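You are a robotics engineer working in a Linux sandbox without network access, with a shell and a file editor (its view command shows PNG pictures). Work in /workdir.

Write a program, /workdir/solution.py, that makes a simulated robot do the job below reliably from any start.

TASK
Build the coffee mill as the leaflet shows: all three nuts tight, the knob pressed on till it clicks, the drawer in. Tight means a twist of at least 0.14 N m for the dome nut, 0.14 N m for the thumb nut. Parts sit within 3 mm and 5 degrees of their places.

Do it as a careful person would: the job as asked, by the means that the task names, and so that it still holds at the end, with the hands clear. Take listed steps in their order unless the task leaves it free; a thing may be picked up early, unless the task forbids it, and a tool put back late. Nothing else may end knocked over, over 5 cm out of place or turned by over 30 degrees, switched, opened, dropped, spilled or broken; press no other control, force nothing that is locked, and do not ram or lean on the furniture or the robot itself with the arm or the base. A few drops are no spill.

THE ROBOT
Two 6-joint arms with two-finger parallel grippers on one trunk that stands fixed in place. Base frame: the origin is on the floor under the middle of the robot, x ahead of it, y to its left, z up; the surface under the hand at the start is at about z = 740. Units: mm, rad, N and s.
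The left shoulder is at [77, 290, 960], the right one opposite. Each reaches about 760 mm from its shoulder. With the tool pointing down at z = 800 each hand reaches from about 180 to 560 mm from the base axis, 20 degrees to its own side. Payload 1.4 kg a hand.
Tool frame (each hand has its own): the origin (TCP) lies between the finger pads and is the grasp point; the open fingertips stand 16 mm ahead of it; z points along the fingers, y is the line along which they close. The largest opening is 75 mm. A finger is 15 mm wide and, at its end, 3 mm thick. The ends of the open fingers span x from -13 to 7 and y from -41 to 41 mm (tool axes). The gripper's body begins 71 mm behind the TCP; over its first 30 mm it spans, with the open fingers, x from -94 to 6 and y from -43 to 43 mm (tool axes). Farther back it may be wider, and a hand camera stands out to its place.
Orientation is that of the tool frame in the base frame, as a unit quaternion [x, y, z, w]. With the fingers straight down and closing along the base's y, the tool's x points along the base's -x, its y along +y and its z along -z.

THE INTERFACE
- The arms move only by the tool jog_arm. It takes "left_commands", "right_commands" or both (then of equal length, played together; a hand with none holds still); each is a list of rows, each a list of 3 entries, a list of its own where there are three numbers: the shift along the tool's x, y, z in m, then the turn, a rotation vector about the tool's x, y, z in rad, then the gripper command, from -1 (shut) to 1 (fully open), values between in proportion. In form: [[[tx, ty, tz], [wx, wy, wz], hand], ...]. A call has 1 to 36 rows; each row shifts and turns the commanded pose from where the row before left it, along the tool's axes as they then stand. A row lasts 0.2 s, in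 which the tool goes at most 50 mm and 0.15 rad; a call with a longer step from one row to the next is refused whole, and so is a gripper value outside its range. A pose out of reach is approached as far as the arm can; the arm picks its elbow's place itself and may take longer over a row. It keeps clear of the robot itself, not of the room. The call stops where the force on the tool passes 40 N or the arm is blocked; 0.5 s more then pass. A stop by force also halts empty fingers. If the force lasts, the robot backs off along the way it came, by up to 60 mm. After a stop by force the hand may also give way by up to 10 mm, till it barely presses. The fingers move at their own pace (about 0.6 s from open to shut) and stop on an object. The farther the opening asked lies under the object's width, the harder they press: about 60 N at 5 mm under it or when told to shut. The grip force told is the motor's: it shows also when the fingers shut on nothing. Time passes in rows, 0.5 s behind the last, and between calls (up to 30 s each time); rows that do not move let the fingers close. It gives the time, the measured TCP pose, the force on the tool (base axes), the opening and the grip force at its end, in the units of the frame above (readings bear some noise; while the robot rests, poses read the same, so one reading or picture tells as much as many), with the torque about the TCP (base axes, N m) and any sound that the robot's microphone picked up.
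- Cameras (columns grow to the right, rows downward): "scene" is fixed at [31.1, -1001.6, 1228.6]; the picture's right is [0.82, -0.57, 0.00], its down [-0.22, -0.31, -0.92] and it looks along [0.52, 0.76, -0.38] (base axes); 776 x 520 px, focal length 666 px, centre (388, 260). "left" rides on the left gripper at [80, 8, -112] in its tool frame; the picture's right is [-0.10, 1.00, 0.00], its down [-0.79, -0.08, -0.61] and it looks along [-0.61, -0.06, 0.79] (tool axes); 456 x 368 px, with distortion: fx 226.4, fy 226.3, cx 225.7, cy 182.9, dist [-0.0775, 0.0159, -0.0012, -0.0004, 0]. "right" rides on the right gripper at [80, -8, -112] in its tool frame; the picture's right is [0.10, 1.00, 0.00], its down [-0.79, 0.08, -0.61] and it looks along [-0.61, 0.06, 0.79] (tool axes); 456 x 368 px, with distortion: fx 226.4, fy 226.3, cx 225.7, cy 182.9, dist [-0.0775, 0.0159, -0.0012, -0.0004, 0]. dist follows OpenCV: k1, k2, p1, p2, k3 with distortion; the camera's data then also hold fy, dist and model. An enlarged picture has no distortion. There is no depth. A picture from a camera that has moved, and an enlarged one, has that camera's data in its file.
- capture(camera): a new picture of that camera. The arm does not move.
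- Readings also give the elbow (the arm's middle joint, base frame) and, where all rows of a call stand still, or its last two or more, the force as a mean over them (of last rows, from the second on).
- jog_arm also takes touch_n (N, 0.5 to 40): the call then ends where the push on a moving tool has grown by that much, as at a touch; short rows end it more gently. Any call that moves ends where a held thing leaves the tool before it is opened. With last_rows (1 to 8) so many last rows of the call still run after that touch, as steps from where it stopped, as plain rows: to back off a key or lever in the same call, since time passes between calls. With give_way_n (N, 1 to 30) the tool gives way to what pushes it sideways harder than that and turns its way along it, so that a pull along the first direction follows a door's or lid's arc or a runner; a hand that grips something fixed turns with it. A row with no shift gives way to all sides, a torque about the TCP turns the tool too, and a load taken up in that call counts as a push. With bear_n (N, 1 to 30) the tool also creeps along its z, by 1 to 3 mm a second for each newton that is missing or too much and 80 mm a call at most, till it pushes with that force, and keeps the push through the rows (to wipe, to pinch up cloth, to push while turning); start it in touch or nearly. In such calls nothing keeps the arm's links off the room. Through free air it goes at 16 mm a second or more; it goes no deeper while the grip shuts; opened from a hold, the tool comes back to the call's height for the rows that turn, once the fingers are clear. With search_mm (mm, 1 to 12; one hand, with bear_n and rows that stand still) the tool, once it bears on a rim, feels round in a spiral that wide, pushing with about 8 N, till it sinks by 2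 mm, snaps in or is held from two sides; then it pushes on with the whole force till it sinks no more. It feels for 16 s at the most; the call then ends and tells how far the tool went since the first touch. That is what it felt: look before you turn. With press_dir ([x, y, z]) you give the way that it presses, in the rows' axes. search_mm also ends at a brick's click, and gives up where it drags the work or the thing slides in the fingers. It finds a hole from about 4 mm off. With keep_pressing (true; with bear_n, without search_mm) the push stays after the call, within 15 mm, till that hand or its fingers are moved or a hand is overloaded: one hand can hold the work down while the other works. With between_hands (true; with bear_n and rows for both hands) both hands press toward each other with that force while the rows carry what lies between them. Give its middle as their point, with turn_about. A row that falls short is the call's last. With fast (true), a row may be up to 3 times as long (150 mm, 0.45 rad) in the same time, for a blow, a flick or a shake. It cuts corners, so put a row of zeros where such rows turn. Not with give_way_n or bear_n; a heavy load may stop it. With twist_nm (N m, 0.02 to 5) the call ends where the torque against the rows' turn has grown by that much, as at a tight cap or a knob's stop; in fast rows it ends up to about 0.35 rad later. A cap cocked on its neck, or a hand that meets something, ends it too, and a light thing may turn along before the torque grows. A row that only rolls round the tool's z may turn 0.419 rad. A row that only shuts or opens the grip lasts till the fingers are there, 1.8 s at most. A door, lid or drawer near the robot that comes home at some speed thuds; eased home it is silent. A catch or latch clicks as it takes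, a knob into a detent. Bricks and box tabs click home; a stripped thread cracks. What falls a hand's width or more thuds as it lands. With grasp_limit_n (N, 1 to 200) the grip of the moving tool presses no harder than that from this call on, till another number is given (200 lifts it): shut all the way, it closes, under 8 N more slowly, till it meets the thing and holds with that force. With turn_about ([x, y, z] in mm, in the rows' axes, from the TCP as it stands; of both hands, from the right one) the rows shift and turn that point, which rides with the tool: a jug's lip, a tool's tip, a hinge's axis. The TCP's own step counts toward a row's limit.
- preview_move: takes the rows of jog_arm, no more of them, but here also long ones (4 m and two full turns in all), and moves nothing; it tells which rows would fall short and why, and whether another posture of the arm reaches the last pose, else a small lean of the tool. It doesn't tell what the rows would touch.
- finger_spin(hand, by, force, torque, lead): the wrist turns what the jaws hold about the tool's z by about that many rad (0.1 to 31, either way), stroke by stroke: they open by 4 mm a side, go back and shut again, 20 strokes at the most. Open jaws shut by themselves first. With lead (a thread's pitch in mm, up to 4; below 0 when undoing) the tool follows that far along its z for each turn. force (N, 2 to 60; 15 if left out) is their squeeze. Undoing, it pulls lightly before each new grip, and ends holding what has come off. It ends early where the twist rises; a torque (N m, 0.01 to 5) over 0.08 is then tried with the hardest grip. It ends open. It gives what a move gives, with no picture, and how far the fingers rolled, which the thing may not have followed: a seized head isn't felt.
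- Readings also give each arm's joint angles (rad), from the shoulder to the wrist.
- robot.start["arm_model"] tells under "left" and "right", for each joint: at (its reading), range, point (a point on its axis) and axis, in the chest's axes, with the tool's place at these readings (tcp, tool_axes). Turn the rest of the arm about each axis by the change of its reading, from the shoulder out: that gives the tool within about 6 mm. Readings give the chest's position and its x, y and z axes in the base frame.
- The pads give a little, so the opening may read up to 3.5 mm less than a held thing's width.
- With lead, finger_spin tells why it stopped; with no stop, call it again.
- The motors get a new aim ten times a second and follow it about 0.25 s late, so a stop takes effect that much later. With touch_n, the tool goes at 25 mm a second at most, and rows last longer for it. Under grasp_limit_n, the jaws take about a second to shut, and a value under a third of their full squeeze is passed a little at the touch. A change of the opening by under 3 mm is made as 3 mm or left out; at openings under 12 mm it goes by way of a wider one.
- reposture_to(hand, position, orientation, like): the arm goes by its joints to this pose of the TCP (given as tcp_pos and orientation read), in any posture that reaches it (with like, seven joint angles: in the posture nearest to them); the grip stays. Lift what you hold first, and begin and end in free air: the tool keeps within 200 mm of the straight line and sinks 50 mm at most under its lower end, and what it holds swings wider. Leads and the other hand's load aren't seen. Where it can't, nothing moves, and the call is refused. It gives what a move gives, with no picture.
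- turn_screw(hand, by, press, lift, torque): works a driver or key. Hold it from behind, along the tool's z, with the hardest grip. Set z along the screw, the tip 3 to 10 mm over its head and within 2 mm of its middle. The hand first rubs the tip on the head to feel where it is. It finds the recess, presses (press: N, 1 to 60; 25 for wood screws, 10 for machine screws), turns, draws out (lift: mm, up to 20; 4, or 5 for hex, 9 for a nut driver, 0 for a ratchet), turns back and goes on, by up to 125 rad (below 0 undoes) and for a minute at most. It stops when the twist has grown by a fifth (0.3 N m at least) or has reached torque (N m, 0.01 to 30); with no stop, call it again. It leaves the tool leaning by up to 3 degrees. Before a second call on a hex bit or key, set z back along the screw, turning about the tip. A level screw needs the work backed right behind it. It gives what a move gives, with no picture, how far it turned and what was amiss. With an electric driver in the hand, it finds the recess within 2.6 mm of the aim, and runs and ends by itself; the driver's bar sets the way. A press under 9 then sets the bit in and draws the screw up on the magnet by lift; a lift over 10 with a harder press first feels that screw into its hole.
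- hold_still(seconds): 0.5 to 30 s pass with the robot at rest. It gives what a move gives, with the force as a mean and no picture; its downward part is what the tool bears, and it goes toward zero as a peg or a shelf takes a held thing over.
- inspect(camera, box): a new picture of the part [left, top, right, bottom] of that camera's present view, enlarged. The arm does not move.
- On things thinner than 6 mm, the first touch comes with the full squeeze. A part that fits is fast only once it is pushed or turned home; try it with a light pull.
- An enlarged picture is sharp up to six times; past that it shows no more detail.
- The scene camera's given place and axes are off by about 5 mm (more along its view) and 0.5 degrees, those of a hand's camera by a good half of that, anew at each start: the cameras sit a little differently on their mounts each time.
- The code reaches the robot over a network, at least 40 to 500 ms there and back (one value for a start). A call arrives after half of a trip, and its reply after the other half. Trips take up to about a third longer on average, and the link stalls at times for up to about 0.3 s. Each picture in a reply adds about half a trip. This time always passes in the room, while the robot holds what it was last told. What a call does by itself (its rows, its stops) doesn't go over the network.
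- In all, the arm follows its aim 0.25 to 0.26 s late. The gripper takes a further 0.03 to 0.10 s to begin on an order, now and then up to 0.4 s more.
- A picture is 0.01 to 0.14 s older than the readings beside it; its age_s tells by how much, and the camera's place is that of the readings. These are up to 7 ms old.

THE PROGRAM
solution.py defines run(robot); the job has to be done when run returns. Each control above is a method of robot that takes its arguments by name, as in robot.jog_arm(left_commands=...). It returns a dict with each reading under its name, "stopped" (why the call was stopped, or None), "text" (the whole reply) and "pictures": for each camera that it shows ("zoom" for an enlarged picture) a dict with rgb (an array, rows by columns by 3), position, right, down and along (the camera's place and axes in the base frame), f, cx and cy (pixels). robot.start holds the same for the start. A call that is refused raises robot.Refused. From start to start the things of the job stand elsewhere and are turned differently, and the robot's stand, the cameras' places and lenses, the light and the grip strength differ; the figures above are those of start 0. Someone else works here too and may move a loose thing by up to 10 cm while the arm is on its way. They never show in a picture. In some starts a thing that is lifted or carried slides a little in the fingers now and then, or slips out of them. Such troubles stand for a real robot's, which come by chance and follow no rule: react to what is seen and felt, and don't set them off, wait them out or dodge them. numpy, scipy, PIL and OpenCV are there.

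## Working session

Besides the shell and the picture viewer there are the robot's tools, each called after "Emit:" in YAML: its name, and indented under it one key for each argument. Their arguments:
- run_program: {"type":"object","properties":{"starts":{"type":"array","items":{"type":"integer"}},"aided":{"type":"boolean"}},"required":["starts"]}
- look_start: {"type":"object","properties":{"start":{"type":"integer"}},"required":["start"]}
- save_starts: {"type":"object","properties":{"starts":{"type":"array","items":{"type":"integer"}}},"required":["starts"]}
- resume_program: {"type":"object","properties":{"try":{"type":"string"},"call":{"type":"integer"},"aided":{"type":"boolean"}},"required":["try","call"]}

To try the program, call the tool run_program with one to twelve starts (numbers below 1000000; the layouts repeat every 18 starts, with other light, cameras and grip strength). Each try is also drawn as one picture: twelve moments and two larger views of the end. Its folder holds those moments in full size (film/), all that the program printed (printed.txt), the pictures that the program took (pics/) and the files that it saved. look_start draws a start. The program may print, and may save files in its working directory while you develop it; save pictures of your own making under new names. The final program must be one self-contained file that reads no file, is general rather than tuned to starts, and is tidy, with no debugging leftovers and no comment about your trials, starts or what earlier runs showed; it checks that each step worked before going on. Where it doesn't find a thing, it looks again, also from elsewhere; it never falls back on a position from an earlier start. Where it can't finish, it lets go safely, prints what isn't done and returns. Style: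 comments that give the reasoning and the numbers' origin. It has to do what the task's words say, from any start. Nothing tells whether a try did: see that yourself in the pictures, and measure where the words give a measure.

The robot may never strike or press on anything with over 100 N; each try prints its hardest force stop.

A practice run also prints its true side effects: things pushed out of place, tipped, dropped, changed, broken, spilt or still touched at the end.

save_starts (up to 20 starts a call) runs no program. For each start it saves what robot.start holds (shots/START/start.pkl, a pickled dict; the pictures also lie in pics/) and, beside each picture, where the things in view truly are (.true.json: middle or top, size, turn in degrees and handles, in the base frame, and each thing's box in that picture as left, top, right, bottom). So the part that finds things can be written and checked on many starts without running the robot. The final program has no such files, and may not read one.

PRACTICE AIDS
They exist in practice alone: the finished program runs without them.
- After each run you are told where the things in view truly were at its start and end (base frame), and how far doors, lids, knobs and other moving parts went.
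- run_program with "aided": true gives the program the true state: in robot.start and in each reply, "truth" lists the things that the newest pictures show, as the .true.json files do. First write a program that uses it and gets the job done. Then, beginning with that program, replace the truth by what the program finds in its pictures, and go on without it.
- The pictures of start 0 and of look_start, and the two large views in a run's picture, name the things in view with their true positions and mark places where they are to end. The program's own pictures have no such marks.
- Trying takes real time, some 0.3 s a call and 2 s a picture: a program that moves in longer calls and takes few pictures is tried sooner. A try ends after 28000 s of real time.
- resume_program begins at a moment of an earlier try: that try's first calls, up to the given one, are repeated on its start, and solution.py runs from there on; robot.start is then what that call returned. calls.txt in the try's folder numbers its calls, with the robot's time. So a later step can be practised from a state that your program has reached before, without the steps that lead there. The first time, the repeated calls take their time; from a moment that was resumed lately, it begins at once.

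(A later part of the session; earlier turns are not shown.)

```bash
cd /workdir; cat src/68_seats.py src/70_job.py src/72_mill.py src/74_nuts.py
```

```text
# ---------------------------------------------------------------------------------------------
# The finished mill: heights over the table
# ---------------------------------------------------------------------------------------------

SEATS = {"spindle": 50.5, "ring burr": 67.2, "hopper": TOP, "thumb nut": 96.0, "lid": 133.2,
         "sleeve": 151.2, "setting ring": 163.3, "crank": 171.3, "dome nut": 179.3, "knob": 179.3}
SPINDLE_TOP = 185.0
STUD_TOP = 104.0
SHOULDERS = 16.0                    # under its tip the spindle steps out twice within so many mm
BOSS = 32.5                         # where the hopper's bore begins, over its foot
LID_BORE = 2.5                      # and the lid's


def seats_of(name, count=24, yaw=0.0):
    return pose(SEATS[name] * EZ, rot(EZ * yaw)) @ turns(count)


PITCH = 1.0                         # mm a turn, of all three threads
LOOSE = 36                          # an opening that clears a nut by 7 mm a side
TIGHT = 0.36                        # N m: twice what is asked, as the reading is good to 0.05 or so
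PIN_LENGTH = 16.0

STEADY = [Grasp("crank", (*PIN, 0), 11, 180 + aside, lean, 5.8, 13, abs(aside - 15) / 90 + (75 - lean) / 12, True)
          for aside in range(-45, 76, 15) for lean in (55, 65, 70, 75)]
# At this lean the wrist stands straight over the fingertips, so pressing doesn't bend it.
PRESS = Grasp("knob", AXIS, 22, 0, 10, 30, fitted=True)


# ---------------------------------------------------------------------------------------------
# The job
# ---------------------------------------------------------------------------------------------

class Job(Hands):
    """The leaflet's steps. The left hand builds; the right one passes things, watches and holds."""

    def part(self, name):
        return min(self.bench.named(name), key=lambda thing: thing.seat is not None)

    def in_the_way(self, site):
        box = SHAPES["box"]
        return [thing for thing in self.bench.things if thing.name != "box"
                and box.gap(site, thing.shape, thing.T) < (5 if thing.name == "stand" else 0.7 * self.ELBOW_ROOM)]

    def choose_site(self):
        """Near enough to spin the nuts from straight above, with both studs equally far away."""
        options, base = [], self.left.chain.base
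        for reach, bearing in product(range(330, 411, 10), np.radians(range(-50, 11, 3))):
            site = upright(*(base + reach * heading(bearing))[:2], TABLE, bearing - 3 * np.pi / 4)
            if self.eyes.map.inside(apply(site, block(75, 75, [0]))).min() < 8:
                continue
            things = self.in_the_way(site)
            if not any(thing.name == "stand" for thing in things):
                options.append((len(things) + max(reach - 380, 0) / 12 + abs(reach - 365) / 100
                                + max(site[1, 3] - 130, 0) / 50, site))
        if not options:
            raise Trouble("there is no room for the mill within reach")
        return min(options, key=lambda option: option[0])[1]

    def set_box(self):
        box = self.part("box")
        self.site = self.choose_site()
        self.note("site", self.site, [thing.name for thing in self.in_the_way(self.site)])
        for _ in range(3):
            for thing in self.in_the_way(self.site):
                self.move_aside(thing)
        if self.in_the_way(self.site):
            raise Trouble("no room could be made for the mill")
        self.put_down(*self.fetch(box, self.site[None], self.HOVER, self.arms))
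        self.site = box.T

    # Measuring the mill

    def two_views(self, watcher, points):
        """Enlarged pictures of the points from the left hand and from the watching one."""
        wides = [(arm, self.eyes.look(arm)) for arm in (self.left, watcher) if arm]
        self.note("located", [wide.located for _, wide in wides])
        self.carry(self.left)
        return [self.close_up(arm, wide, points) for arm, wide in wides if wide.located or arm is self.left]

    def find_mill(self, watcher):
        box = self.part("box")
        self.refit(box, self.two_views(watcher, apply(box.T, box.shape.knots)), STANDING, 6)
        for thing in self.bench.things:
            if thing.seat is not None:
                thing.T = box.T @ thing.seat

    def fitted(self, thing):
        thing.seat = inv(self.part("box").T) @ thing.T

    def spindle_tip(self, views=()):
        """The spindle's pin stays in its bearing, but it may lean."""
        spindle = self.part("spindle")
        if views:
            self.refit(spindle, views, np.eye(6)[:, 3:5] * 0.02, 5)
            self.fitted(spindle)
        return apply(spindle.T, (0, 0, SPINDLE_TOP - SEATS["spindle"]))

    # Fitting a part

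    def bring(self, thing, seats, rise, grasps=None):
        """Fetch a part and hold it a little more than rise over one of its seats on the box.

        Gives its goal there, and the hand that watches."""
        box, arm = self.part("box"), self.left
        _, goal = self.fetch(thing, box.T @ seats, (rise + 8) * EZ, [arm], grasps)
        seat = inv(box.T) @ goal
        self.go(arm, self.over(goal, rise + 12))
        watcher = self.watch(arm, goal[:3, 3] + rise * EZ, [thing])
        self.find_mill(watcher)
        return box.T @ seat, watcher

    def over(self, goal, rise):
        """The left tool's pose that has the held part so high over the goal."""
        return shifted(goal, rise * EZ) @ inv(self.left.hold)

    def measure(self, watcher, *points):
        """See how the part sits in the fingers; gives the views, which also show the points."""
        arm = self.left
        views = self.two_views(watcher, np.vstack([apply(arm.held.T, arm.held.shape.knots), *points]))
        self.check_hold(arm, views)
        return views

    def line_up(self, goal, rise, mouth=0.0, turn=0.02):
        arm = self.left
        self.slide(arm, self.over(goal, rise + 5), 40, free=False)
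        self.eyes.look(arm)
        arm.settle(self.over(goal, rise + 2.5), 0.7, apply(arm.hold, (0, 0, mouth)), turn)
        self.note("before", arm, self.over(goal, rise))

    def enter(self, goal, rise, depth, mouth=0.0, turn=0.02):
        """Lower the held part through a narrow place, which it meets so high over the goal."""
        arm = self.left
        point = apply(arm.hold, (0, 0, mouth))
        self.line_up(goal, rise, mouth, turn)
        inside = self.over(goal, rise - depth)
        for radius in (2, 3.5, None):
            if arm.creep(inside, point, 1.3 * turn):
                self.carry(arm)
                self.note("inside", arm, inside)
                return
            self.note("stuck", arm, inside)
            if radius:
                self.wiggle(shifted(inside, (arm.T - inside)[2, 3] * EZ), radius)
        self.carry(arm)
        raise Trouble(f"the {arm.held.name} does not go in")

    def wiggle(self, tool, radius):
        """Feel for the hole in a small circle, pressing lightly."""
        arm, weight = self.left, self.left.load
        arm.bear(weight - 2.5)
        arm.follow([arm.angles(shifted(tool, radius * heading(angle) * (angle < 7)), 0.0)
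                    for angle in np.arange(0, 8, 0.7)], free=False)
        arm.bear(weight)

    def set_home(self, goal, watcher, rise):
        """Press the held part onto its seat, leave it there, and see that it sits right."""
        arm, thing = self.left, self.left.held
        self.slide(arm, self.over(goal, 0), 30, free=False)
        arm.bear(-4)
        self.note("pressed", arm, self.over(goal, 0))
        self.measure(watcher)
        self.note("seat", inv(goal) @ thing.T)
        if abs(thing.T[2, 3] - goal[2, 3]) > 2:
            raise Trouble(f"the {thing.name} does not reach its seat")
        self.leave(goal, watcher, rise)

    def leave(self, goal, watcher, rise):
        arm, thing = self.left, self.left.held
        self.release(arm)
        self.rise(arm, rise + 8)
        views = self.two_views(watcher, apply(thing.T, thing.shape.knots))
        self.refit(thing, views, np.diag([1, 1, 2, 0.02, 0.02, 0.02]), 4)
        self.note("left", inv(goal) @ thing.T, inv(self.part("box").T) @ thing.T)
        self.fitted(thing)
        return views

    def set_spindle(self):
        clear = TOP - SEATS["spindle"] + 5
        goal, watcher = self.bring(self.part("spindle"), seats_of("spindle"), clear)
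        self.measure(watcher)
        self.enter(goal, 7, 5)          # the pin is 7 mm long
        self.set_home(goal, watcher, clear + 12)

    def over_spindle(self, name, seats, grasps=None):
        """Bring a part over the spindle's tip; gives its goal, that goal in line with the tip, and the watcher."""
        clear = SPINDLE_TOP - SEATS[name]
        goal, watcher = self.bring(self.part(name), seats, clear, grasps)
        tip = self.spindle_tip(self.measure(watcher, self.spindle_tip() - 25 * EZ))
        return goal, shifted(goal, (tip - goal[:3, 3]) * [1, 1, 0]), watcher

    def set_burr(self):
        goal, in_line, watcher = self.over_spindle("ring burr", seats_of("ring burr"))
        clear = SPINDLE_TOP - SEATS["ring burr"]
        self.slide(self.left, self.over(in_line, clear + 5))
        self.slide(self.left, self.over(in_line, clear - 35))
        self.enter(goal, TOP - SEATS["ring burr"], 5)
        self.set_home(goal, watcher, clear)

    def set_hopper(self):
        goal, in_line, watcher = self.over_spindle("hopper", seats_of("hopper", 2, np.pi / 4))
        clear = SPINDLE_TOP - SEATS["hopper"]
        self.enter(in_line, clear - BOSS, SHOULDERS, BOSS)
        self.enter(goal, STUD_TOP - TOP, 4, turn=0.007)
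        self.set_home(goal, watcher, clear)

    def set_lid(self):
        _, in_line, watcher = self.over_spindle("lid", seats_of("lid"))
        clear = SPINDLE_TOP - SEATS["lid"]
        self.slide(self.left, self.over(in_line, clear + 5))
        # Its bore is wide for the spindle, but narrow for the hopper's boss, on which the sleeve sits.
        self.enter(in_line, SEATS["sleeve"] - SEATS["lid"] - LID_BORE, 6, LID_BORE)
        self.set_home(in_line, watcher, clear)

    def slip_on(self, name):
        goal, in_line, watcher = self.over_spindle(name, seats_of(name))
        clear = SPINDLE_TOP - SEATS[name]
        self.enter(in_line, clear, SHOULDERS)
        self.set_home(goal, watcher, clear)

    # The nuts

    def free_turn(self, nut, seat):
        """The first and last heading of the longest stroke that the left hand can give a nut."""
        arm, grasp = self.left, GRASPS[nut.name][0]
        hand, solids = gripper(LOOSE, True), self.bench.solids([nut], arm)
        if self.right.held is None:     # then it will make way
            solids.pop()

        def free(yaw):
            tools = [upright(*seat[:3, 3] + rise * EZ, yaw) @ grasp.T for rise in (2, 7)]
            return all(arm.reaches(T) and min(hand.gap(T, *solid) for solid in solids) > 2 for T in tools)

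        outward = np.arctan2(*(seat[:3, 3] - arm.chain.base)[1::-1])
        runs = [list(run) for fits, run in groupby(outward + np.radians(range(120, -121, -5)), free) if fits]
        run = max(runs, key=len, default=[])
        if len(run) < 10:
            raise Trouble(f"there is no room to turn the {nut.name}")
        return run[0], run[-1]

    def stroke(self, nut, last, step):
        """Turn the gripped nut on to the heading last; gives whether it met resistance."""
        arm, grasp = self.left, GRASPS[nut.name][0]
        centre, yaw = nut.T[:3, 3], yaw_of(arm.T @ inv(grasp.T))
        commands = arm.led(arm.arc_to(upright(*centre, yaw) @ grasp.T, centre, -clockwise(yaw, last), step, PITCH))
        stopped = arm.play([*commands, commands[-1]], False, fast=True, twist_nm=0.12)
        turned = clockwise(yaw, yaw_of(arm.T @ inv(grasp.T)))
        nut.T = upright(*centre - EZ * PITCH * turned / (2 * np.pi), yaw - turned)
        self.note("stroke", arm, nut.T @ grasp.T, arm.torque, np.degrees(turned))
        return stopped is not None

    def turn_back(self, nut, first, step):
        arm, grasp = self.left, GRASPS[nut.name][0]
        arm.opening = LOOSE
        arm.play([arm.q] * 2, False)
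        arm.follow(arm.arc_to(nut.T @ grasp.T, nut.T[:3, 3], clockwise(first, yaw_of(nut.T), 1.5), step), fast=True)
        nut.T = upright(*nut.T[:3, 3], first)
        self.note("back", arm, nut.T @ grasp.T)

    def tighten(self, nut, last):
        """Turn on by degrees until the wrist feels the twist; False if the stroke ends first."""
        arm, grasp = self.left, GRASPS[nut.name][0]
        while clockwise(yaw_of(nut.T), last) > 0.05:
            before = arm.angles(nut.T @ grasp.T)
            # Once the nut is hard down, the twist grows by 4 N m for each radian of the command.
            nut.T = nut.T @ pose(R=rot(-EZ * np.clip((1.3 * TIGHT - arm.torque[2]) / 4, 0.03, 0.08)))
            q = arm.angles(nut.T @ grasp.T, 0.0)
            arm.play([q + arm.band * np.clip((q - before) / 0.002, -1, 1)] * 2, False)
            self.note("twist", arm, nut.T @ grasp.T, arm.torque)
            if arm.torque[2] > TIGHT:
                return True
        return False

    def caught(self):
        """Whether the thread holds the nut against a light tug aside."""
        arm, start = self.left, self.left.T
        tug = 9 * start[:3, 1] + 3 * EZ
        self.slide(arm, shifted(start, tug), 30, free=False)
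        self.note("tug", arm, start)
        return (arm.T - start)[:3, 3] @ unit(tug) < 4.5

    def start_nut(self, seat, clear, first, last):
        """Set the held nut on the tip of its thread, which is so long, and turn it till it catches."""
        arm, nut = self.left, self.left.held
        seat = upright(*seat[:3, 3], first - 0.05)
        for radius in (1.2, 2.2, 3.2):
            arm.follow(arm.arc_to(arm.T, nut.T[:3, 3], clockwise(first - 0.05, yaw_of(nut.T), 1.5), 0.12))
            self.line_up(seat, clear)
            arm.creep(self.over(seat, clear - 0.5), arm.hold[:3, 3])
            self.note("on tip", arm, self.over(seat, clear))
            self.wiggle(arm.T, radius)
            self.carry(arm)
            self.note("wiggled", arm, self.over(seat, clear))
            nut.T = upright(*nut.T[:3, 3], yaw_of(nut.T))
            arm.held = None
            arm.bear(-3)
            self.stroke(nut, last, 0.12)
            arm.bear(0)
            if self.caught():
                return
            arm.held = nut
            self.rise(arm, 10)
        raise Trouble(f"the {nut.name} does not catch its thread")

    def run_down(self, nut, seat, clear, watcher):
        """Screw on the nut, which the left hand holds over its thread."""
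        arm, grasp = self.left, GRASPS[nut.name][0]
        first, last = self.free_turn(nut, seat)
        self.note("range", np.degrees([first, last]))
        self.start_nut(seat, clear, first, last)
        for count in range(40):
            self.turn_back(nut, first, 0.25 if count else 0.12)
            if count % 4 == 0:
                self.refit(nut, self.two_views(watcher, apply(nut.T, nut.shape.knots)),
                           np.eye(6)[:, :3] * [2, 2, 1], 3)
                self.note("nut", inv(seat) @ nut.T)
            arm.settle(nut.T @ grasp.T, 2.5, (0, 0, TIP), 0.035)
            self.grip(arm, 0)
            if self.stroke(nut, last, 0.25) and self.tighten(nut, last):
                return
        raise Trouble(f"the {nut.name} does not get tight")

    def leave_nut(self, nut, seat, watcher):
        arm = self.left
        arm.opening = LOOSE
        arm.play([arm.q] * 3, False)
        self.rise(arm, 35)
        self.refit(nut, self.two_views(watcher, apply(nut.T, nut.shape.knots)), np.eye(6)[:, :3] * 2, 3)
        self.note("nut", inv(seat) @ nut.T)
        self.fitted(nut)

    def set_thumb_nut(self, stud):
        nut, box = self.part("thumb nut"), self.part("box")
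        seat = pose((*stud, SEATS["thumb nut"]))
        first, _ = self.free_turn(nut, box.T @ seat)
        clear = STUD_TOP - SEATS["thumb nut"]
        # From 20 mm over the stud, the hand's own camera still sees it under the nut.
        seats = np.array([seat @ upright(0, 0, 0, first - yaw_of(box.T) - less) for less in (0.1, 0.3)])
        goal, watcher = self.bring(nut, seats, clear + 18, GRASPS["thumb nut"][:1])
        tip = Thing("stud", box.T @ pose((*stud, 0)))
        self.refit(tip, self.measure(watcher, apply(tip.T, tip.shape.knots)),
                   np.eye(6)[:, :3] * [1.5, 1.5, 0.5], 3, box)
        goal = shifted(goal, (tip.T - goal)[:3, 3] * [1, 1, 0])
        self.run_down(nut, goal, clear, watcher)
        self.leave_nut(nut, goal, watcher)
```

```bash
cd /workdir; cat src/76_top.py; cat dev/session.py dev/common.py dev/rec.py dev/e8.py dev/b.sh dev/o.sh
```

```text
    # The crank, its nut and its knob

    def look_over(self, point):
        """Bring the empty left hand's camera nearly over a point of the mill; gives the watcher."""
        arm = self.left
        outward = np.arctan2(*(point - arm.chain.base)[1::-1])
        arm.opening = Arm.OPEN
        tools = [pose(point + 35 * heading(outward) + 40 * EZ, hand_axes(outward, lean))
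                 for lean in (0, 0.1, 0.2, 0.3, 0.45)]     # so high up, the wrist can't bend straight down
        self.go(arm, next(filter(arm.reaches, tools), tools[-1]))
        watcher = self.watch(arm, point, [])
        self.find_mill(watcher)
        return watcher

    def find_square(self):
        """The turn from the box's x to the nearest flat of the spindle's square."""
        spindle, box = self.part("spindle"), self.part("box")
        watcher = self.look_over(self.spindle_tip())
        views = self.two_views(watcher, [self.spindle_tip(), self.spindle_tip() - 15 * EZ])
        square = Thing("square", upright(*self.spindle_tip(views)[:2], spindle.T[2, 3]))
        self.refit(square, views, np.diag([0.6, 0.6, 0.4, 0, 0, 0.05]), 1, spindle,
                   [square.T @ turn for turn in turns(72)[:18]])
        return wrap(yaw_of(square.T) - yaw_of(box.T), np.pi / 2)

    def crank_error(self):
        """The turn that would bring the crank to where the leaflet shows it."""
        return wrap(yaw_of(self.part("box").T) - yaw_of(self.part("crank").T))

    def swing_crank(self):
        """With the left hand on the crank's nut or knob."""
        arm, crank, angle = self.left, self.part("crank"), self.crank_error()
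        if abs(angle) > 0.03:
            grip = inv(arm.T) @ crank.T
            arm.follow(arm.arc_to(arm.T, crank.T[:3, 3], angle, 0.05), free=False)
            crank.T = upright(*crank.T[:3, 3], yaw_of(arm.T @ grip))
            self.carry(arm)
            self.note("swung", arm, arm.T, np.degrees([angle, wrap(yaw_of(self.part("box").T) - yaw_of(crank.T))]))

    def set_crank(self):
        """On the flat that points it at the right arm, which has to hold it for the nut."""
        arm, box = self.left, self.part("box")
        towards = np.arctan2(*(self.right.chain.base - box.T[:3, 3])[1::-1]) + 0.2 - yaw_of(box.T)
        yaw = towards + wrap(self.find_square() - towards, np.pi / 2)
        _, in_line, watcher = self.over_spindle("crank", seats_of("crank", 1, yaw))
        clear = SPINDLE_TOP - SEATS["crank"]
        self.enter(in_line, clear, clear - 4, turn=0.015)
        self.set_home(in_line, watcher, clear + 10)

    def hold_crank(self):
        """The right hand takes the crank's pin, from the side so as to stay under the left one,
        and lifts the crank level."""
        arm, crank = self.right, self.part("crank")
        level = upright(*self.spindle_tip()[:2], TABLE + SEATS["crank"] - 1, yaw_of(crank.T))
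        ways = [(sum(costs), grasp) for grasp in STEADY for costs in [
            [cost for T in (crank.T, level) for cost, _ in self.bench.holds(
                arm, crank, T[None], [grasp], -40 * (T @ grasp.T)[:3, 2]).values()] + [2 * grasp.cost]]
                if len(costs) == 3]
        if not ways:
            raise Trouble("the crank cannot be held")
        arm.grasp = min(ways, key=lambda way: way[0])[1]
        arm.opening, tool = arm.grasp.opening, crank.T @ arm.grasp.T
        self.note("steady", STEADY.index(arm.grasp), len(ways))
        self.go(arm, shifted(tool, -40 * tool[:3, 2]))
        self.eyes.look(arm)
        self.slide(arm, shifted(tool, 4 * tool[:3, 2]), 30)
        arm.settle(shifted(tool, 4 * tool[:3, 2]), 2.5, turn=0.04)
        self.grip(arm, 0)
        self.note("shut", arm, tool)
        arm.held, arm.hold = crank, inv(arm.T) @ crank.T
        if arm.width < 2:
            raise Trouble("the right hand has missed the crank")
        self.slide(arm, level @ inv(arm.hold), 20, free=False)
        self.note("level", arm, level @ inv(arm.hold), diff(level, crank.T))

    def let_go_of_crank(self):
        arm = self.right
        arm.play([arm.q], False)
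        self.release(arm)
        self.slide(arm, shifted(arm.T, -50 * arm.T[:3, 2]))

    def set_dome_nut(self):
        nut, box, crank = self.part("dome nut"), self.part("box"), self.part("crank")
        outward = np.arctan2(*(box.T[:3, 3] - self.left.chain.base)[1::-1])
        seats = seats_of("dome nut", 1, outward + 0.3 - yaw_of(box.T))
        _, in_line, watcher = self.over_spindle("dome nut", seats, GRASPS["dome nut"][:1])
        self.find_crank(watcher)
        self.hold_crank()
        self.run_down(nut, in_line, SPINDLE_TOP - SEATS["dome nut"], None)
        self.let_go_of_crank()
        self.park(self.right)
        # By its tight nut the crank is turned on to where the leaflet shows it.
        self.turn_back(nut, np.mean(self.free_turn(nut, in_line)) - self.crank_error() / 2, 0.25)
        self.grip(self.left, 0)
        self.swing_crank()
        self.leave_nut(nut, in_line, None)
        self.fitted(crank)

    def find_crank(self, watcher):
        """Until its nut is on, the crank hangs down by up to a quarter of a radian."""
        crank = self.part("crank")
        level = upright(*self.spindle_tip()[:2], TABLE + SEATS["crank"], yaw_of(crank.T))
        poses = [level @ pose(15 * droop * EZ, rot(droop * EY)) for droop in (0, 0.12, 0.24)]
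        views = self.two_views(watcher, np.vstack([apply(T, crank.shape.knots) for T in poses]))
        self.refit(crank, views, np.diag([1, 1, 1, 0.05, 0.05, 0.1]), 8, starts=poses)
        self.fitted(crank)

    def set_knob(self):
        arm, knob, crank = self.left, self.part("knob"), self.part("crank")
        self.find_crank(self.look_over(crank.middle + 20 * EZ))
        seat = pose((*PIN, SEATS["knob"] - SEATS["crank"]))
        goal, watcher = self.bring(knob, crank.seat @ seat @ turns(24), PIN_LENGTH + 12)
        self.find_crank(watcher)
        self.measure(watcher)
        goal = upright(*(crank.T @ seat)[:3, 3], yaw_of(goal))
        self.enter(goal, PIN_LENGTH, 6)
        self.slide(arm, self.over(goal, 0), 20, free=False)
        arm.bear(-3)
        self.note("pressed", arm, self.over(goal, 0))
        self.leave(goal, watcher, 30)

    def press_knob(self):
        """Take the knob from above and press it home."""
        arm, knob, crank = self.left, self.part("knob"), self.part("crank")
        outward = np.arctan2(*(knob.middle - arm.chain.base)[1::-1])
        knob.T = upright(*knob.T[:3, 3], outward)
        if not self.take(arm, knob, PRESS, 27 * EZ):
            raise Trouble("the knob was missed")
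        arm.load_point = apply(arm.hold, (0, 0, 28))
        for force in (12, 20, 28, 36):
            clicked = arm.push(force)
            self.carry(arm)
            self.note("push", arm, knob.T @ PRESS.T, force, (inv(crank.T) @ knob.T)[:3, 3])
            if clicked:
                break
        self.swing_crank()
        self.leave(crank.T @ pose((*PIN, 8)), None, 30)

    # The drawer

    def set_drawer(self):
        arm, drawer, box = self.left, self.part("drawer"), self.part("box")
        home = pose((0, -69.8, FLOOR))

        def out(distance, rise=0.0):
            return box.T @ shifted(home, (0, -distance, rise))

        self.fetch(drawer, out(38, 2)[None], -95 * box.T[:3, 1], [arm], GRASPS["drawer"][:8])
        self.go(arm, out(135, 25) @ inv(arm.hold))
        watcher = self.watch(arm, out(30, 50)[:3, 3], [drawer])
        self.find_mill(watcher)
        self.measure(watcher)
        self.slide(arm, out(128, 4) @ inv(arm.hold), 40, free=False)
        self.measure(watcher)
        arm.settle(out(124, 3.5) @ inv(arm.hold), 1.2, apply(arm.hold, (0, 116, 0)), 0.012)
        self.note("before", arm, out(124, 3.5) @ inv(arm.hold))
        for distance, rise in ((100, 3), (38, 1.5)):
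            self.slide(arm, out(distance, rise) @ inv(arm.hold), 25, free=False)
            self.note("drawer", arm, out(distance, rise) @ inv(arm.hold))
        if norm((drawer.T - out(38))[:3, 3]) > 12:
            raise Trouble("the drawer does not go in")
        self.release(arm)
        self.rise(arm, 45)
        drawer.T = out(-(inv(out(0)) @ drawer.T)[1, 3])
        self.find_drawer(watcher)

    def find_drawer(self, watcher):
        drawer, box = self.part("drawer"), self.part("box")
        along = np.c_[np.r_[10 * box.T[:3, 1], 0, 0, 0], np.diag([1.5, 1.5, 0.5, 0, 0, 0.015])]
        self.refit(drawer, self.two_views(watcher, apply(drawer.T, block(56, (-30, 0), (0, 41)))), along, 6)
        self.fitted(drawer)
        self.note("drawer at", drawer.seat)

    def shut_drawer(self):
        arm, drawer, box = self.left, self.part("drawer"), self.part("box")
        inwards = box.T[:3, 1]
        R = hand_axes(yaw_of(box.T) + np.pi / 2, np.radians(40))
        face = apply(drawer.T, (0, -28.5, 20))
        way = -69.8 - drawer.seat[1, 3]
        tool = pose(face - R @ (-3, 0, TIP), R)
        arm.opening = 0
        self.go(arm, shifted(tool, -15 * inwards))
        self.eyes.look(arm)
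        arm.settle(shifted(tool, -10 * inwards), 2)
        self.slide(arm, shifted(tool, (way - 6) * inwards), 25, free=False)
        self.note("pushed", arm, shifted(tool, way * inwards))
        self.slide(arm, shifted(tool, (way + 5) * inwards), 8, free=False)
        self.note("pushed", arm, shifted(tool, way * inwards))
        drawer.seat[1, 3] += (arm.T - tool)[:3, 3] @ inwards
        self.slide(arm, shifted(arm.T, -30 * inwards + 30 * EZ), free=False)
        self.find_mill(None)
        self.find_drawer(None)
# ---- development only: checkpoints ----
import types, io, glob, os
_mod = types.ModuleType('millmod'); _mod.__dict__.update(globals()); _sys.modules['millmod'] = _mod
for _k, _v in list(globals().items()):
    if isinstance(_v, type) and _v.__module__ in (globals().get('__name__'), 'builtins') and _k[0] != '_' and _v.__qualname__ == _k and _k not in dir(__import__('builtins')):
        _v.__module__ = 'millmod'
class _P(pickle.Pickler):
    def persistent_id(s, o):
        if isinstance(o, Recorder): return ('robot',)
        if isinstance(o, Shape):
            for k, v in SHAPES.items():
                if v is o: return ('shape', k)
        if isinstance(o, View): o.cache = {}
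        return None
def loads_state(f, robot=None):
    class U(pickle.Unpickler):
        def persistent_load(s, p): return robot if p[0] == 'robot' else SHAPES[p[1]]
    return U(open(f, 'rb')).load()
def checkpoint(job, label):
    r = job.robot; r.hold_still(seconds=0.5)
    _P(open(f'ck_{r.n:04d}_{label.replace(" ", "_")}.pkl', 'wb')).dump((job, r.n, r.t))
    dbg(f'== checkpoint {label}: call {r.n} t={r.t} cpu={_time.process_time():.0f}')
def resumed(robot):
    """the checkpoint whose readings match this start, if it is a resumed try"""
    if robot.start['time'] < 1: return None
    me = os.path.basename(os.getcwd()).split('start')[-1]
    for f in sorted(glob.glob(f'/workdir/runs/*_start{me}/ck_*.pkl'), reverse=True):
        idx = open(os.path.dirname(f) + '/out.txt').read()
        n = int(os.path.basename(f)[3:7])
        ts = [float(l.split('t=')[1].split()[0]) for l in idx.split('\n') if l.startswith('== checkpoint') and f'call {n} ' in l]
        if ts and -0.06 < robot.start['time'] - ts[0] < (0.06 if '_start' in f and int(f.split('/')[-2][:3]) > 14 else 1.5):
            job, robot.n, robot.t = loads_state(f, robot); dbg('resumed from', f); return job, os.path.basename(f)[8:-4].replace('_', ' ')
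    raise RuntimeError(f'no checkpoint for {robot.start["time"]}')
_SN = [0]
def snap(view, items, label, scale=2, blockers=()):
    im = cv2.resize((255 * (view.rgb / 255.) ** 0.8).astype(np.uint8), None, fx=scale, fy=scale, interpolation=cv2.INTER_CUBIC)
    for sh, T in items:
        p, _ = sh.outline(T, view, blockers, count=250)
        if len(p) == 0: continue
        for x, y in np.rint((view.project(apply(T, p)) + 0.5) * scale - 0.5).astype(int): im[max(y - 1, 0):y + 1, max(x - 1, 0):x + 1] = (0, 255, 0)
    _SN[0] += 1; os.makedirs('snaps', exist_ok=True)
    cv2.imwrite(f'snaps/{_SN[0]:03d}_{label.replace(" ", "_")}.jpg', im[..., ::-1])
def show(T): return np.r_[T[:3, 3], np.degrees([yaw_of(T), tilt_of(T)])]
def diff(A, B): return change_between(A, B) * [1, 1, 1, 57.3, 57.3, 57.3]
TRUTH_NAMES = {'mill box': 'box', 'burr spindle': 'spindle', 'ring burr': 'ring burr', 'mill hopper': 'hopper', 'hopper lid': 'lid', 'spacer sleeve': 'sleeve', 'grind setting ring': 'setting ring', 'mill crank': 'crank', 'grounds drawer': 'drawer', 'thumb nut': 'thumb nut', 'dome nut': 'dome nut', 'crank knob': 'knob'}
def truth_things(truth):
    out = []
    for t in truth:
        n = TRUTH_NAMES.get(t['name'])
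        if n is None or 'centre' not in t or any(o.name == n and norm(o.middle - t['centre']) < 3 for o in out): continue
        R = rot(EZ * np.radians(t['yaw'])) @ rot(EX * np.radians(t['tilt']))
        out.append(Thing(n, pose(np.array(t['centre']) - R @ SHAPES[n].middle, R)))
    return out
def seed(job, views):
    things = truth_things(job.robot.start['truth'])
    for th in things:
        vs = sorted([v for v in views if v.dist is not None and v.shows(v.project(th.middle), 15)], key=lambda v: norm(v.eye - th.middle))[:3]
        starts = [shifted(th.T, (dx, dy, 0)) for dx in (-6, 6) for dy in (-6, 6)]
        if th.name == 'knob': starts = [upright(*th.middle[:2], TABLE, a) @ resting('knob') for a in np.arange(12) * np.pi / 6]
        if th.name == 'box':
            starts = [shifted(T, (0, 0, TABLE - T[2, 3])) for T in starts]
        bl = [(o.shape, o.T) for o in things if o is not th and o.name in ('box', 'drawer', 'hopper')]
        if not vs: dbg('unseen', th.name); continue
        if th.name != 'knob': starts = [upright(*apply(T, th.shape.middle)[:2], TABLE, yaw_of(T)) @ resting(th.name) for T in starts]
        T, sc = max((fit(th.shape, T, vs, STANDING, 8, bl) for T in starts), key=lambda e: e[1]); th.T = T
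    b = [t for t in things if t.name == 'box'][0]; c = b.T[:3, 3] + (0, 140, 0)
    vs = sorted([v for v in views if v.dist is not None and v.shows(v.project(c), 15)], key=lambda v: norm(v.eye - c))[:3]
    T, sc = max((fit(SHAPES['stand'], upright(c[0] + dx, c[1] + dy), vs, STANDING, 12, [(b.shape, b.T)]) for dx in range(-100, 101, 20) for dy in range(-60, 41, 20)), key=lambda e: e[1])
    dbg('stand', show(T), sc); things.append(Thing('stand', T))
    job.bench.things = things
def _note(self, kind, *a):
    t = f'[{self.robot.n} {self.robot.t:.0f}s]'
    if kind == 'refit':
        th, T, borne, views, bl = a; dbg(t, 'refit', th.name, round(borne, 2), diff(th.T, T), 'at', show(T), 'snap', _SN[0] + 1)
        for v in views: snap(v, [(th.shape, T)], th.name, blockers=bl)
    elif kind == 'plan':
        th, np_, nd, direct, way = a
        dbg(t, 'plan', th.name, np_, nd, 'direct' if direct else 'relay', way and (round(way[0], 2), way[1].side, GRASPS[th.name].index(way[2]), show(way[3]), '->', show(way[4])), 'cpu', round(_time.process_time()))
    elif a and isinstance(a[0], Arm): dbg(t, kind, a[0].side, diff(a[1], a[0].T), 'F', a[0].force, 'w', a[0].width, extra(a[0].reply)[:200], *a[2:])
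    else: dbg(t, kind, *[show(x) if np.shape(x) == (4, 4) else x for x in a])
Hands.note = _note
def run(robot):
    import traceback
    robot = Recorder(robot); got = resumed(robot)
    try:
        if got: job, label = got
        else:
            job = Job(robot); views = job.survey(); seed(job, views); label = 'surveyed'; checkpoint(job, label)
        names = ['surveyed'] + [n for n, _ in STEPS]
        for n, f in STEPS[names.index(label):]:
            f(job); checkpoint(job, n)
    except Exception: dbg(traceback.format_exc())
    finally:
        pickle.dump(robot.log, open('log.pkl', 'wb'))
# ---- development only ----
import pickle, time as _time, sys as _sys
np.set_printoptions(precision=2, suppress=True, linewidth=200)
_OUT = None
def dbg(*a):
    global _OUT
    if _OUT is None: _OUT = open('out.txt', 'w')
    print(*a, file=_OUT, flush=True)
_KEYS = ('time', 'chest', 'tcp_pos', 'orientation', 'wrist_', 'grip_width', 'grasp_force', 'joint angles', 'elbow', 'mean force', 'joints allow')
def extra(r):
    return ' | '.join(l for l in r['text'].split('\n') if not any(k in l[:28] for k in _KEYS))
class Recorder:
    def __init__(s, robot):
        s.robot = robot; s.start = robot.start; s.Refused = robot.Refused; s.n = 0; s.log = []; s.t = 0
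    def __getattr__(s, name):
        f = getattr(s.robot, name)
        def call(**k):
            s.n += 1
            r = f(**k)
            s.t = r.get('time', s.t)
            s.log.append((s.n, name, k, {a: b for a, b in r.items() if a != 'pictures'}))
            return r
        return call
def strip(v):
    import copy
    v = copy.copy(v); v.cache = {}
    return dict(v.__dict__)
from functools import partial
STEPS = [('box', Job.set_box), ('spindle', Job.set_spindle), ('burr', Job.set_burr), ('hopper', Job.set_hopper)]
STEPS += [(f'nut{k}', partial(Job.set_thumb_nut, stud=STUDS[k])) for k in range(2)]
STEPS += [('lid', Job.set_lid)] + [(n, partial(Job.slip_on, name=n)) for n in ('sleeve', 'setting ring')]
STEPS += [('crank', Job.set_crank), ('dome', Job.set_dome_nut), ('knob', Job.set_knob), ('press', Job.press_knob), ('drawer', Job.set_drawer), ('shut', Job.shut_drawer)]
cd /workdir; python dev/build.py dev/rec.py dev/session.py dev/common.py dev/$1.py && python -m pyflakes solution.py 2>/dev/null | head; python -c "import solution"
# o.sh RUN [lines]: the tails of a run's logs, without traceback noise
for f in /workdir/runs/$1_start*/out.txt; do echo "#### $f"; grep -v -e '^ *[~^]*$' -e 'located \[True, True\]' -e '^    ' $f | sed 's/np.float64//; s/array//g; s/  */ /g; s/File "solution.py", //' | tail -${2:-30} | cut -c1-${3:-170}; done
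```

```bash
cd /workdir; sh dev/o.sh 037 45 200; ls runs/037_start7/snaps runs/037_start7 runs/037_start7/film; cat dev/mont.py dev/tools.py dev/off.py dev/dry.py dev/cat.py
```

```text
#### /workdir/runs/037_start7/out.txt
[1056 1597s] shut left [ 0.51 -0.99 0.24 -0.28 -0.49 -0.11] F [ 0.4 -1.1 -0.7] w 28.4 
[1057 1598s] borne left [ 0. 0.11 -40. 0.03 -0. -0. ] F [ 1.3 -1. 0.4] w 28.4 
[1058 1600s] lifted left [-1.12 1.56 -2.39 0.02 0.09 0.02] F [-0.1 0.2 -0.9] w 28.4 
[1064 1611s] refit box 0.6 [0.1 0.27 0. 0. 0. 0.06] at [ 349.63 94.2 740. -172.31 0. ] snap 8
[1068 1611s] refit crank 0.67 [ 0.11 -0.1 0.21 -0.3 -0.32 -0.01] at [ 349.4 93.1 911.53 -159.87 1.78] snap 10
[1072 1611s] refit knob 0.83 [ 0.38 -0.27 -1.57 -0.44 -1.24 0.02] at [268.49 66.61 952.19 110.29 1.56] snap 12
[1079 1621s] before left [ 0.18 -0.7 2.66 0.41 -0.38 -0.24] F [-0.7 0. -0.1] w 28.4 
[1085 1627s] inside left [-0.09 0.22 0.22 -0.04 -0.09 -0.02] F [-0.1 -1.6 -0.9] w 28.4 
[1088 1630s] pressed left [-0.13 1.4 0.85 -0.06 -0.29 0.14] F [-0.7 -0.3 3.9] w 28.4 
[1096 1635s] refit knob 0.74 [-0.61 -1.09 0.28 -0.37 -0.77 1.81] at [269.16 63.77 920.01 111.91 1.23] snap 14
[1096 1635s] left [0.3 0.33 1.65 1.75 1.23] [ 83.82 19.38 180.01 -75.78 1.23]
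== checkpoint knob: call 1097 t=1637.5 cpu=9
[1101 1649s] refit knob 0.73 [-0.64 0.12 0. 0. 0. -1.3 ] at [268.52 63.89 920.01 -49.81 0. ] snap 16
[1109 1660s] shut left [-0.03 0.42 0.98 -0.38 -0.26 -0.02] F [ 0.6 -1.4 -0.1] w 28.1 
[1110 1663s] push left [-0.22 0.26 0.98 -0.38 -0.26 -0.02] F [-0.1 -0.8 3.1] w 28.1 12 [85.57 -0.42 9.27]
[1111 1666s] push left [-0.22 0.26 0.98 -0.38 -0.26 -0.02] F [-0.5 0.5 2.5] w 28.1 20 [85.28 0.39 9.01]
[1112 1669s] push left [-0.22 0.26 0.98 -0.38 -0.26 -0.02] F [ 0.3 -0.5 0.2] w 28.1 heard: snap 28 [85.34 0.87 7.8 ]
[1113 1673s] push left [-0.22 0.26 0.98 -0.38 -0.26 -0.02] F [-0.9 1.6 -0.3] w 28.1 36 [85.25 1. 7.64]
[1114 1675s] swung left [0. 0. 0. 0. 0. 0.] F [ 0.9 -0.1 -0.1] w 28.1 [-12.44 -0.35]
[1118 1680s] located [True]
[1119 1680s] refit knob 0.71 [ 0.68 0.33 0.28 0.05 -0.31 -0.31] at [265.07 79.53 918.62 -62.24 0.82] snap 17
[1119 1680s] left [ 0.4 1.64 -0.9 109.72 0.82] [ 85.77 3.22 178.62 110.07 0.82]
== checkpoint press: call 1120 t=1681.1 cpu=9
[1120 1681s] plan drawer 9 2 relay ((2.38), 'left', 19, ([525.82, -82.51, 740. , -91.94, 0. ]), '->', ([376.25, 420. , 740. , -90. , 0. ])) cpu 10
[1123 1686s] refit drawer 0.49 [-0.61 -0.69 0. 0. 0. -0.35] at [525.2 -83.2 740. -92.29 0. ] snap 18
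[1130 1695s] shut left [-0.59 0.27 0.43 -0.22 0.4 -0.17] F [ 2.1 -2. 1. ] w 3.2 
[1131 1696s] borne left [ 0.34 -0.39 -39.69 -0.06 -0.01 -0.02] F [ 0.9 -1.5 0.4] w 3.2 
[1132 1698s] lifted left [-0.49 0.15 -6.34 0.19 0.31 0.02] F [ 1.2 -0.7 -2.8] w 3.2 
[1140 1712s] down left [-1.68 -1.7 -0.52 -0.19 0. -0.03] F [-0.1 -0.4 2.1] w 3.2 
[1144 1716s] refit drawer 0.66 [-0.81 -1.16 0. 0. 0. 0.29] at [373.78 417.06 740. -89.71 0. ] snap 19
[1144 1716s] plan drawer 20 2 direct ((0.72), 'left', 4, ([373.78, 417.06, 740. , -89.71, 0. ]), '->', ([ 335.21, 201.03, 754.5 , -172.31, 0. ])) cpu 11
[1147 1721s] refit drawer 0.49 [ 0.27 2.2 0. 0. 0. -0.49] at [374.05 419.26 740. -90.2 0. ] snap 20
[1159 1736s] shut left [ 0.38 -1.59 5.54 -0.53 -0.33 0.03] F [-0.6 0.2 4.2] w 7.0 
[1160 1737s] borne left [ 0.25 0.09 -39.89 0.01 -0.01 -0.01] F [-1.3 -0.2 3. ] w 7.0 
[1161 1739s] lifted left [-0.52 -0.87 -1.72 -0.08 -0.07 0.03] F [ 0.1 0.4 -2. ] w 7.0 
[1167 1749s] refit box 0.5 [-0.14 -0.21 0. 0. 0. 0.03] at [ 349.49 93.99 740. -172.28 0. ] snap 21
[1171 1749s] refit drawer 0.43 [-0.38 0.04 0.79 0.17 0.01 0.01] at [ 323.66 296.89 777.16 -171.87 0.41] snap 23
[1176 1752s] refit drawer 0.4 [-0.33 0.18 0.46 0.18 0.17 -0. ] at [ 319.28 289.72 752.25 -172.22 0.93] snap 25
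[1177 1755s] before left [-0.44 0.8 -0.01 0.2 -0.01 0.02] F [-0.9 0.6 -1.3] w 7.0 
[1178 1757s] drawer left [-1.75 13.43 -1.33 2.38 0.76 -1.08] F [-1.3 3.9 0.3] w 7.3 
[1179 1762s] drawer left [-14.66 30.01 0.28 6.81 3.19 -3.44] F [-2. 8.5 2.5] w 7.3 
Traceback (most recent call last):
millmod.Trouble: the drawer does not go in
runs/037_start7:
calls.txt
ck_1097_knob.pkl
ck_1120_press.pkl
film
film.png
log.pkl
out.txt
pics
printed.txt
snaps
solution.py

runs/037_start7/film:
00_1166s.png
01_1229s.png
02_1229s.png
03_1297s.png
04_1368s.png
05_1440s.png
06_1440s.png
07_1518s.png
08_1600s.png
09_1685s.png
10_1685s.png
11_1762s.png

runs/037_start7/snaps:
001_box.jpg
002_box.jpg
003_crank.jpg
004_crank.jpg
005_knob.jpg
006_knob.jpg
007_knob.jpg
008_box.jpg
009_box.jpg
010_crank.jpg
011_crank.jpg
012_knob.jpg
013_knob.jpg
014_knob.jpg
015_knob.jpg
016_knob.jpg
017_knob.jpg
018_drawer.jpg
019_drawer.jpg
020_drawer.jpg
021_box.jpg
022_box.jpg
023_drawer.jpg
024_drawer.jpg
025_drawer.jpg
026_drawer.jpg
import sys
from PIL import Image, ImageDraw
def montage(files,out,cols=4,size=400,label=True):
    ims=[Image.open(f).convert('RGB') if isinstance(f,str) else Image.fromarray(f) for f in files]
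    ims=[im.resize((int(im.width*size/max(im.size)),int(im.height*size/max(im.size))),Image.LANCZOS) for im in ims]
    w=max(i.width for i in ims); h=max(i.height for i in ims)
    rows=(len(ims)+cols-1)//cols
    M=Image.new('RGB',(w*cols,h*rows))
    for k,im in enumerate(ims):
        if label and isinstance(files[k],str): ImageDraw.Draw(im).text((3,3),files[k].split('/')[-1][:-4],fill=(255,255,0))
        M.paste(im,((k%cols)*w,(k//cols)*h))
    M.save(out)
if __name__=='__main__':
    montage(sys.argv[4:],sys.argv[1],int(sys.argv[2]),int(sys.argv[3]))
import sys,pickle
sys.path.insert(0,'/workdir/dev')
from mill import *
from mont import montage
np.set_printoptions(precision=2,suppress=True,linewidth=200)
def unstrip(d):
    v=View.__new__(View); v.__dict__.update(d); v.cache={}; return v
def rectify(v,T,origin,u,w,ur,wr,scale=3,gamma=1,step=10):
    """picture laid on the plane origin+a*u+b*w of frame T, with a grid"""
    a=np.arange(ur[0],ur[1],1/scale); b=np.arange(wr[0],wr[1],1/scale)
    P=np.array(origin,float)+a[None,:,None]*np.array(u)+b[:,None,None]*np.array(w)
    px=v.project(apply(T,P)).astype(np.float32)
    im=cv2.remap(v.rgb,px,None,cv2.INTER_CUBIC); im=(255*(im/255.)**gamma).astype(np.uint8); o=im.copy()
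    for k in range(int(np.ceil(ur[0]/step))*step,int(ur[1]),step):
        x=int(round((k-ur[0])*scale)); cv2.line(o,(x,0),(x,im.shape[0]),(255,0,0) if k%(5*step)==0 else (0,255,255),1)
    for k in range(int(np.ceil(wr[0]/step))*step,int(wr[1]),step):
        y=int(round((k-wr[0])*scale)); cv2.line(o,(0,y),(im.shape[1],y),(255,0,0) if k%(5*step)==0 else (0,255,255),1)
    im=cv2.addWeighted(im,0.75,o,0.25,0)
    for k in range(int(np.ceil(ur[0]/step/5))*step*5,int(ur[1]),step*5): cv2.putText(im,str(k),(int((k-ur[0])*scale)+2,12),0,0.4,(255,255,0))
    for k in range(int(np.ceil(wr[0]/step/5))*step*5,int(wr[1]),step*5): cv2.putText(im,str(k),(2,int((k-wr[0])*scale)-2),0,0.4,(255,255,0))
    return im
def save(ims,f='/workdir/v/a.png',cols=None):
    cols=cols or len(ims); h=max(i.shape[0] for i in ims); w=max(i.shape[1] for i in ims)
    M=np.zeros((h*((len(ims)+cols-1)//cols),w*cols,3),np.uint8)
    for k,i in enumerate(ims): M[k//cols*h:k//cols*h+i.shape[0],k%cols*w:k%cols*w+i.shape[1]]=i
    cv2.imwrite(f,M[...,::-1])
def overlay(v,items,scale=2,gamma=1,blockers=(),crop=None):
    im=(255*(v.rgb/255.)**gamma).astype(np.uint8)
    im=cv2.resize(im,None,fx=scale,fy=scale,interpolation=cv2.INTER_CUBIC); allp=[]
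    for sh,T in items:
        p,_=sh.outline(T,v,blockers,count=350)
        if len(p)==0: continue
        px=(v.project(apply(T,p))+0.5)*scale-0.5; allp.append(px)
        for x,y in np.rint(px).astype(int): im[max(y-1,0):y+1,max(x-1,0):x+1]=(0,255,0)
    if crop and allp:
        p=np.vstack(allp); a=np.maximum(p.min(0)-crop,0).astype(int); b=(p.max(0)+crop).astype(int); im=im[a[1]:b[1],a[0]:b[0]]
    return im
def truth_pose(t):
    R=rot(EZ*np.radians(t['yaw']))@rot(EX*np.radians(t['tilt']))
    return pose(np.array(t['centre'])-R@[0,0,t['size'][2]/2],R)
import sys; sys.path.insert(0,'/workdir')
from solution import *
import json
def pic(f):
    d=json.load(open(f[:-4]+'.json')); d['rgb']=cv2.imread(f)[...,::-1]; return d
import glob
def replay(run, job, calls=None):
    """(call, arm, view) of the hand pictures of a run, located"""
    log=pickle.load(open(run+'/log.pkl','rb')); files=[f for f in sorted(glob.glob(run+'/pics/*.png'),key=lambda f:int(os.path.basename(f).split('_')[0])) if not os.path.basename(f).startswith('000')]
    shots=[e for e in log if e[1] in('capture','inspect')]; files=files[-len(shots):]
    arms={a.side:a for a in job.arms}; wide={}; out=[]; k=0
    for n,name,kw,r in log:
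        if name in('jog_arm','hold_still'):
            for a in job.arms: a.read(r); a.bias=np.zeros(6)
            continue
        f=files[k]; k+=1
        if kw['camera']=='scene' or (calls and not calls[0]<=n<=calls[1]): continue
        a=arms[kw['camera']]; v=View(pic(f))
        if name=='capture':
            job.eyes.place(v,a,a.T); v.located=job.eyes.map.locate(v,10) is not None; wide[a.side]=v
        else:
            if a.side not in wide: continue
            w=wide[a.side]; v.T=w.T@inv(w.given)@v.given; v.located=w.located
            v.blind=cv2.dilate(gripper(round(a.width)).draw(np.zeros(v.blind.shape,np.uint8),w.T@inv(a.mount),v),np.ones((5,5),np.uint8))>0
        out.append((n,a.side,v))
    return out
# dry.py CHECKPOINT STEP: plans a step up to its first robot call
from off import *
import solution, traceback
class Stop(Exception): pass
class Fake:
    n=0; t=0
    def __getattr__(s,k): raise Stop(k)
solution.dbg=print
job,n,t=loads_state(sys.argv[1], Fake())
for name in sys.argv[2:]:
    try: dict(STEPS)[name](job)
    except Stop as e: print(name,'->',e)
import sys; sys.path.insert(0,'/workdir/dev')
from measure import *
X90=rot(EX*np.pi/2)
SH=dict(
 box=Shape(('brown',block(75,75,(4,13))),('brown',block(71,71,(13,78))),('brown',block(74,74,(78,88))),('steel',rod(3,88,104,(54.5,54.5))),('steel',rod(3,88,104,(-54.5,-54.5))),lines=[circle(20.3,88),rectangle(51,[-71],(13.1,54.5))]),
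 spindle=Shape(('dark',rod(3,0,7.2)),('dark',turned((14.7,7.2),(7,31.3))),('steel',rod(4.9,31.3,120.6)),('steel',rod(4.3,120.6,128.5)),('steel',rod(2.8,128.5,134.5))),
 burr=Shape(('dark',rod(19.2,0,20.8)),('dark',rod(27,20.8,23.8)),('dark',turned((19.6,23.8),(19.6,31.5),(18.6,33))),lines=[circle(16,33)]),
 hopper=Shape(('red',rod(26,4,14)),('red',turned((26,14),(42.6,36),(42.6,44.6))),('red',rod(10.1,40,63)),('red',block(70,10,(2,7))),('red',rod(11.8,0,7.3,(77,0))),('red',rod(11.8,0,7.3,(-77,0))),lines=[circle(39.6,44.6),circle(5.5,63),circle(3.7,7.3,(77,0)),circle(3.7,7.3,(-77,0))]),
 thumb=Shape(('brass',rod(10.9,0.8,11)),lines=[circle(10.5,12),circle(3.4,12)]),
 lid=Shape(('brass',rod(44.1,0,1.7)),('brass',rod(15.5,5.7,16)),lines=[circle(10.6,16)]),
 sleeve=Shape(('black',rod(8.9,0,12)),lines=[circle(5.8,11.8)]),
 ring=Shape(('steel',rod(17.2,0.7,7.3)),lines=[circle(16.6,8),circle(5.65,7.3)]),
 crank=Shape(('black',block(10.9,10.9,(0,7.8))),('black',block((10.9,77),6,(1,7.2))),('black',rod(10.6,0,8.2,(85,0))),('steel',rod(2.9,8.2,24,(85,0))),lines=[rectangle(3.9,3.9,[7.8])]),
 dome=Shape(('steel',rod(10.9,0.8,9.6)),('steel',turned((9,11),(6.6,16),(1,18)))),
 knob=Shape(('wood',rod(9.1,0,18)),('wood',turned((9.1,18),(15,23),(15,33.5),(13,36.5),(6.5,39)))),
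 drawer=Shape(('wood',block(48,(0,116),(0,34))),('brown',block(55.5,(-8,0),(0,41))),('white',rod(8.7,18,28.5,(0,20))@X90.T),('white',rod(3.5,8,18,(0,20))@X90.T),lines=[rectangle(44,(4,112),[34])]),
 stand=Shape(('wood',rod(28,0,12)),lines=[circle(4,12)]))
NAMES={m.truth:k for k,m in M.items()}
def loadcal(s):
    scene,tiles,shots,truth=pickle.load(open(f'/workdir/v/cal{s}.pkl','rb'))
    return unstrip(scene),[unstrip(t) for t in tiles],[(x[0],unstrip(x[1]),*x[2:]) for x in shots],truth
```

```bash
cd /workdir; python dev/mont.py v/a.png 3 600 runs/037_start7/snaps/0{18,19,20,23,24,25,26}_drawer.jpg runs/037_start7/film/11_1762s.png runs/037_start7/snaps/022_box.jpg
```

```text
(no output)
```

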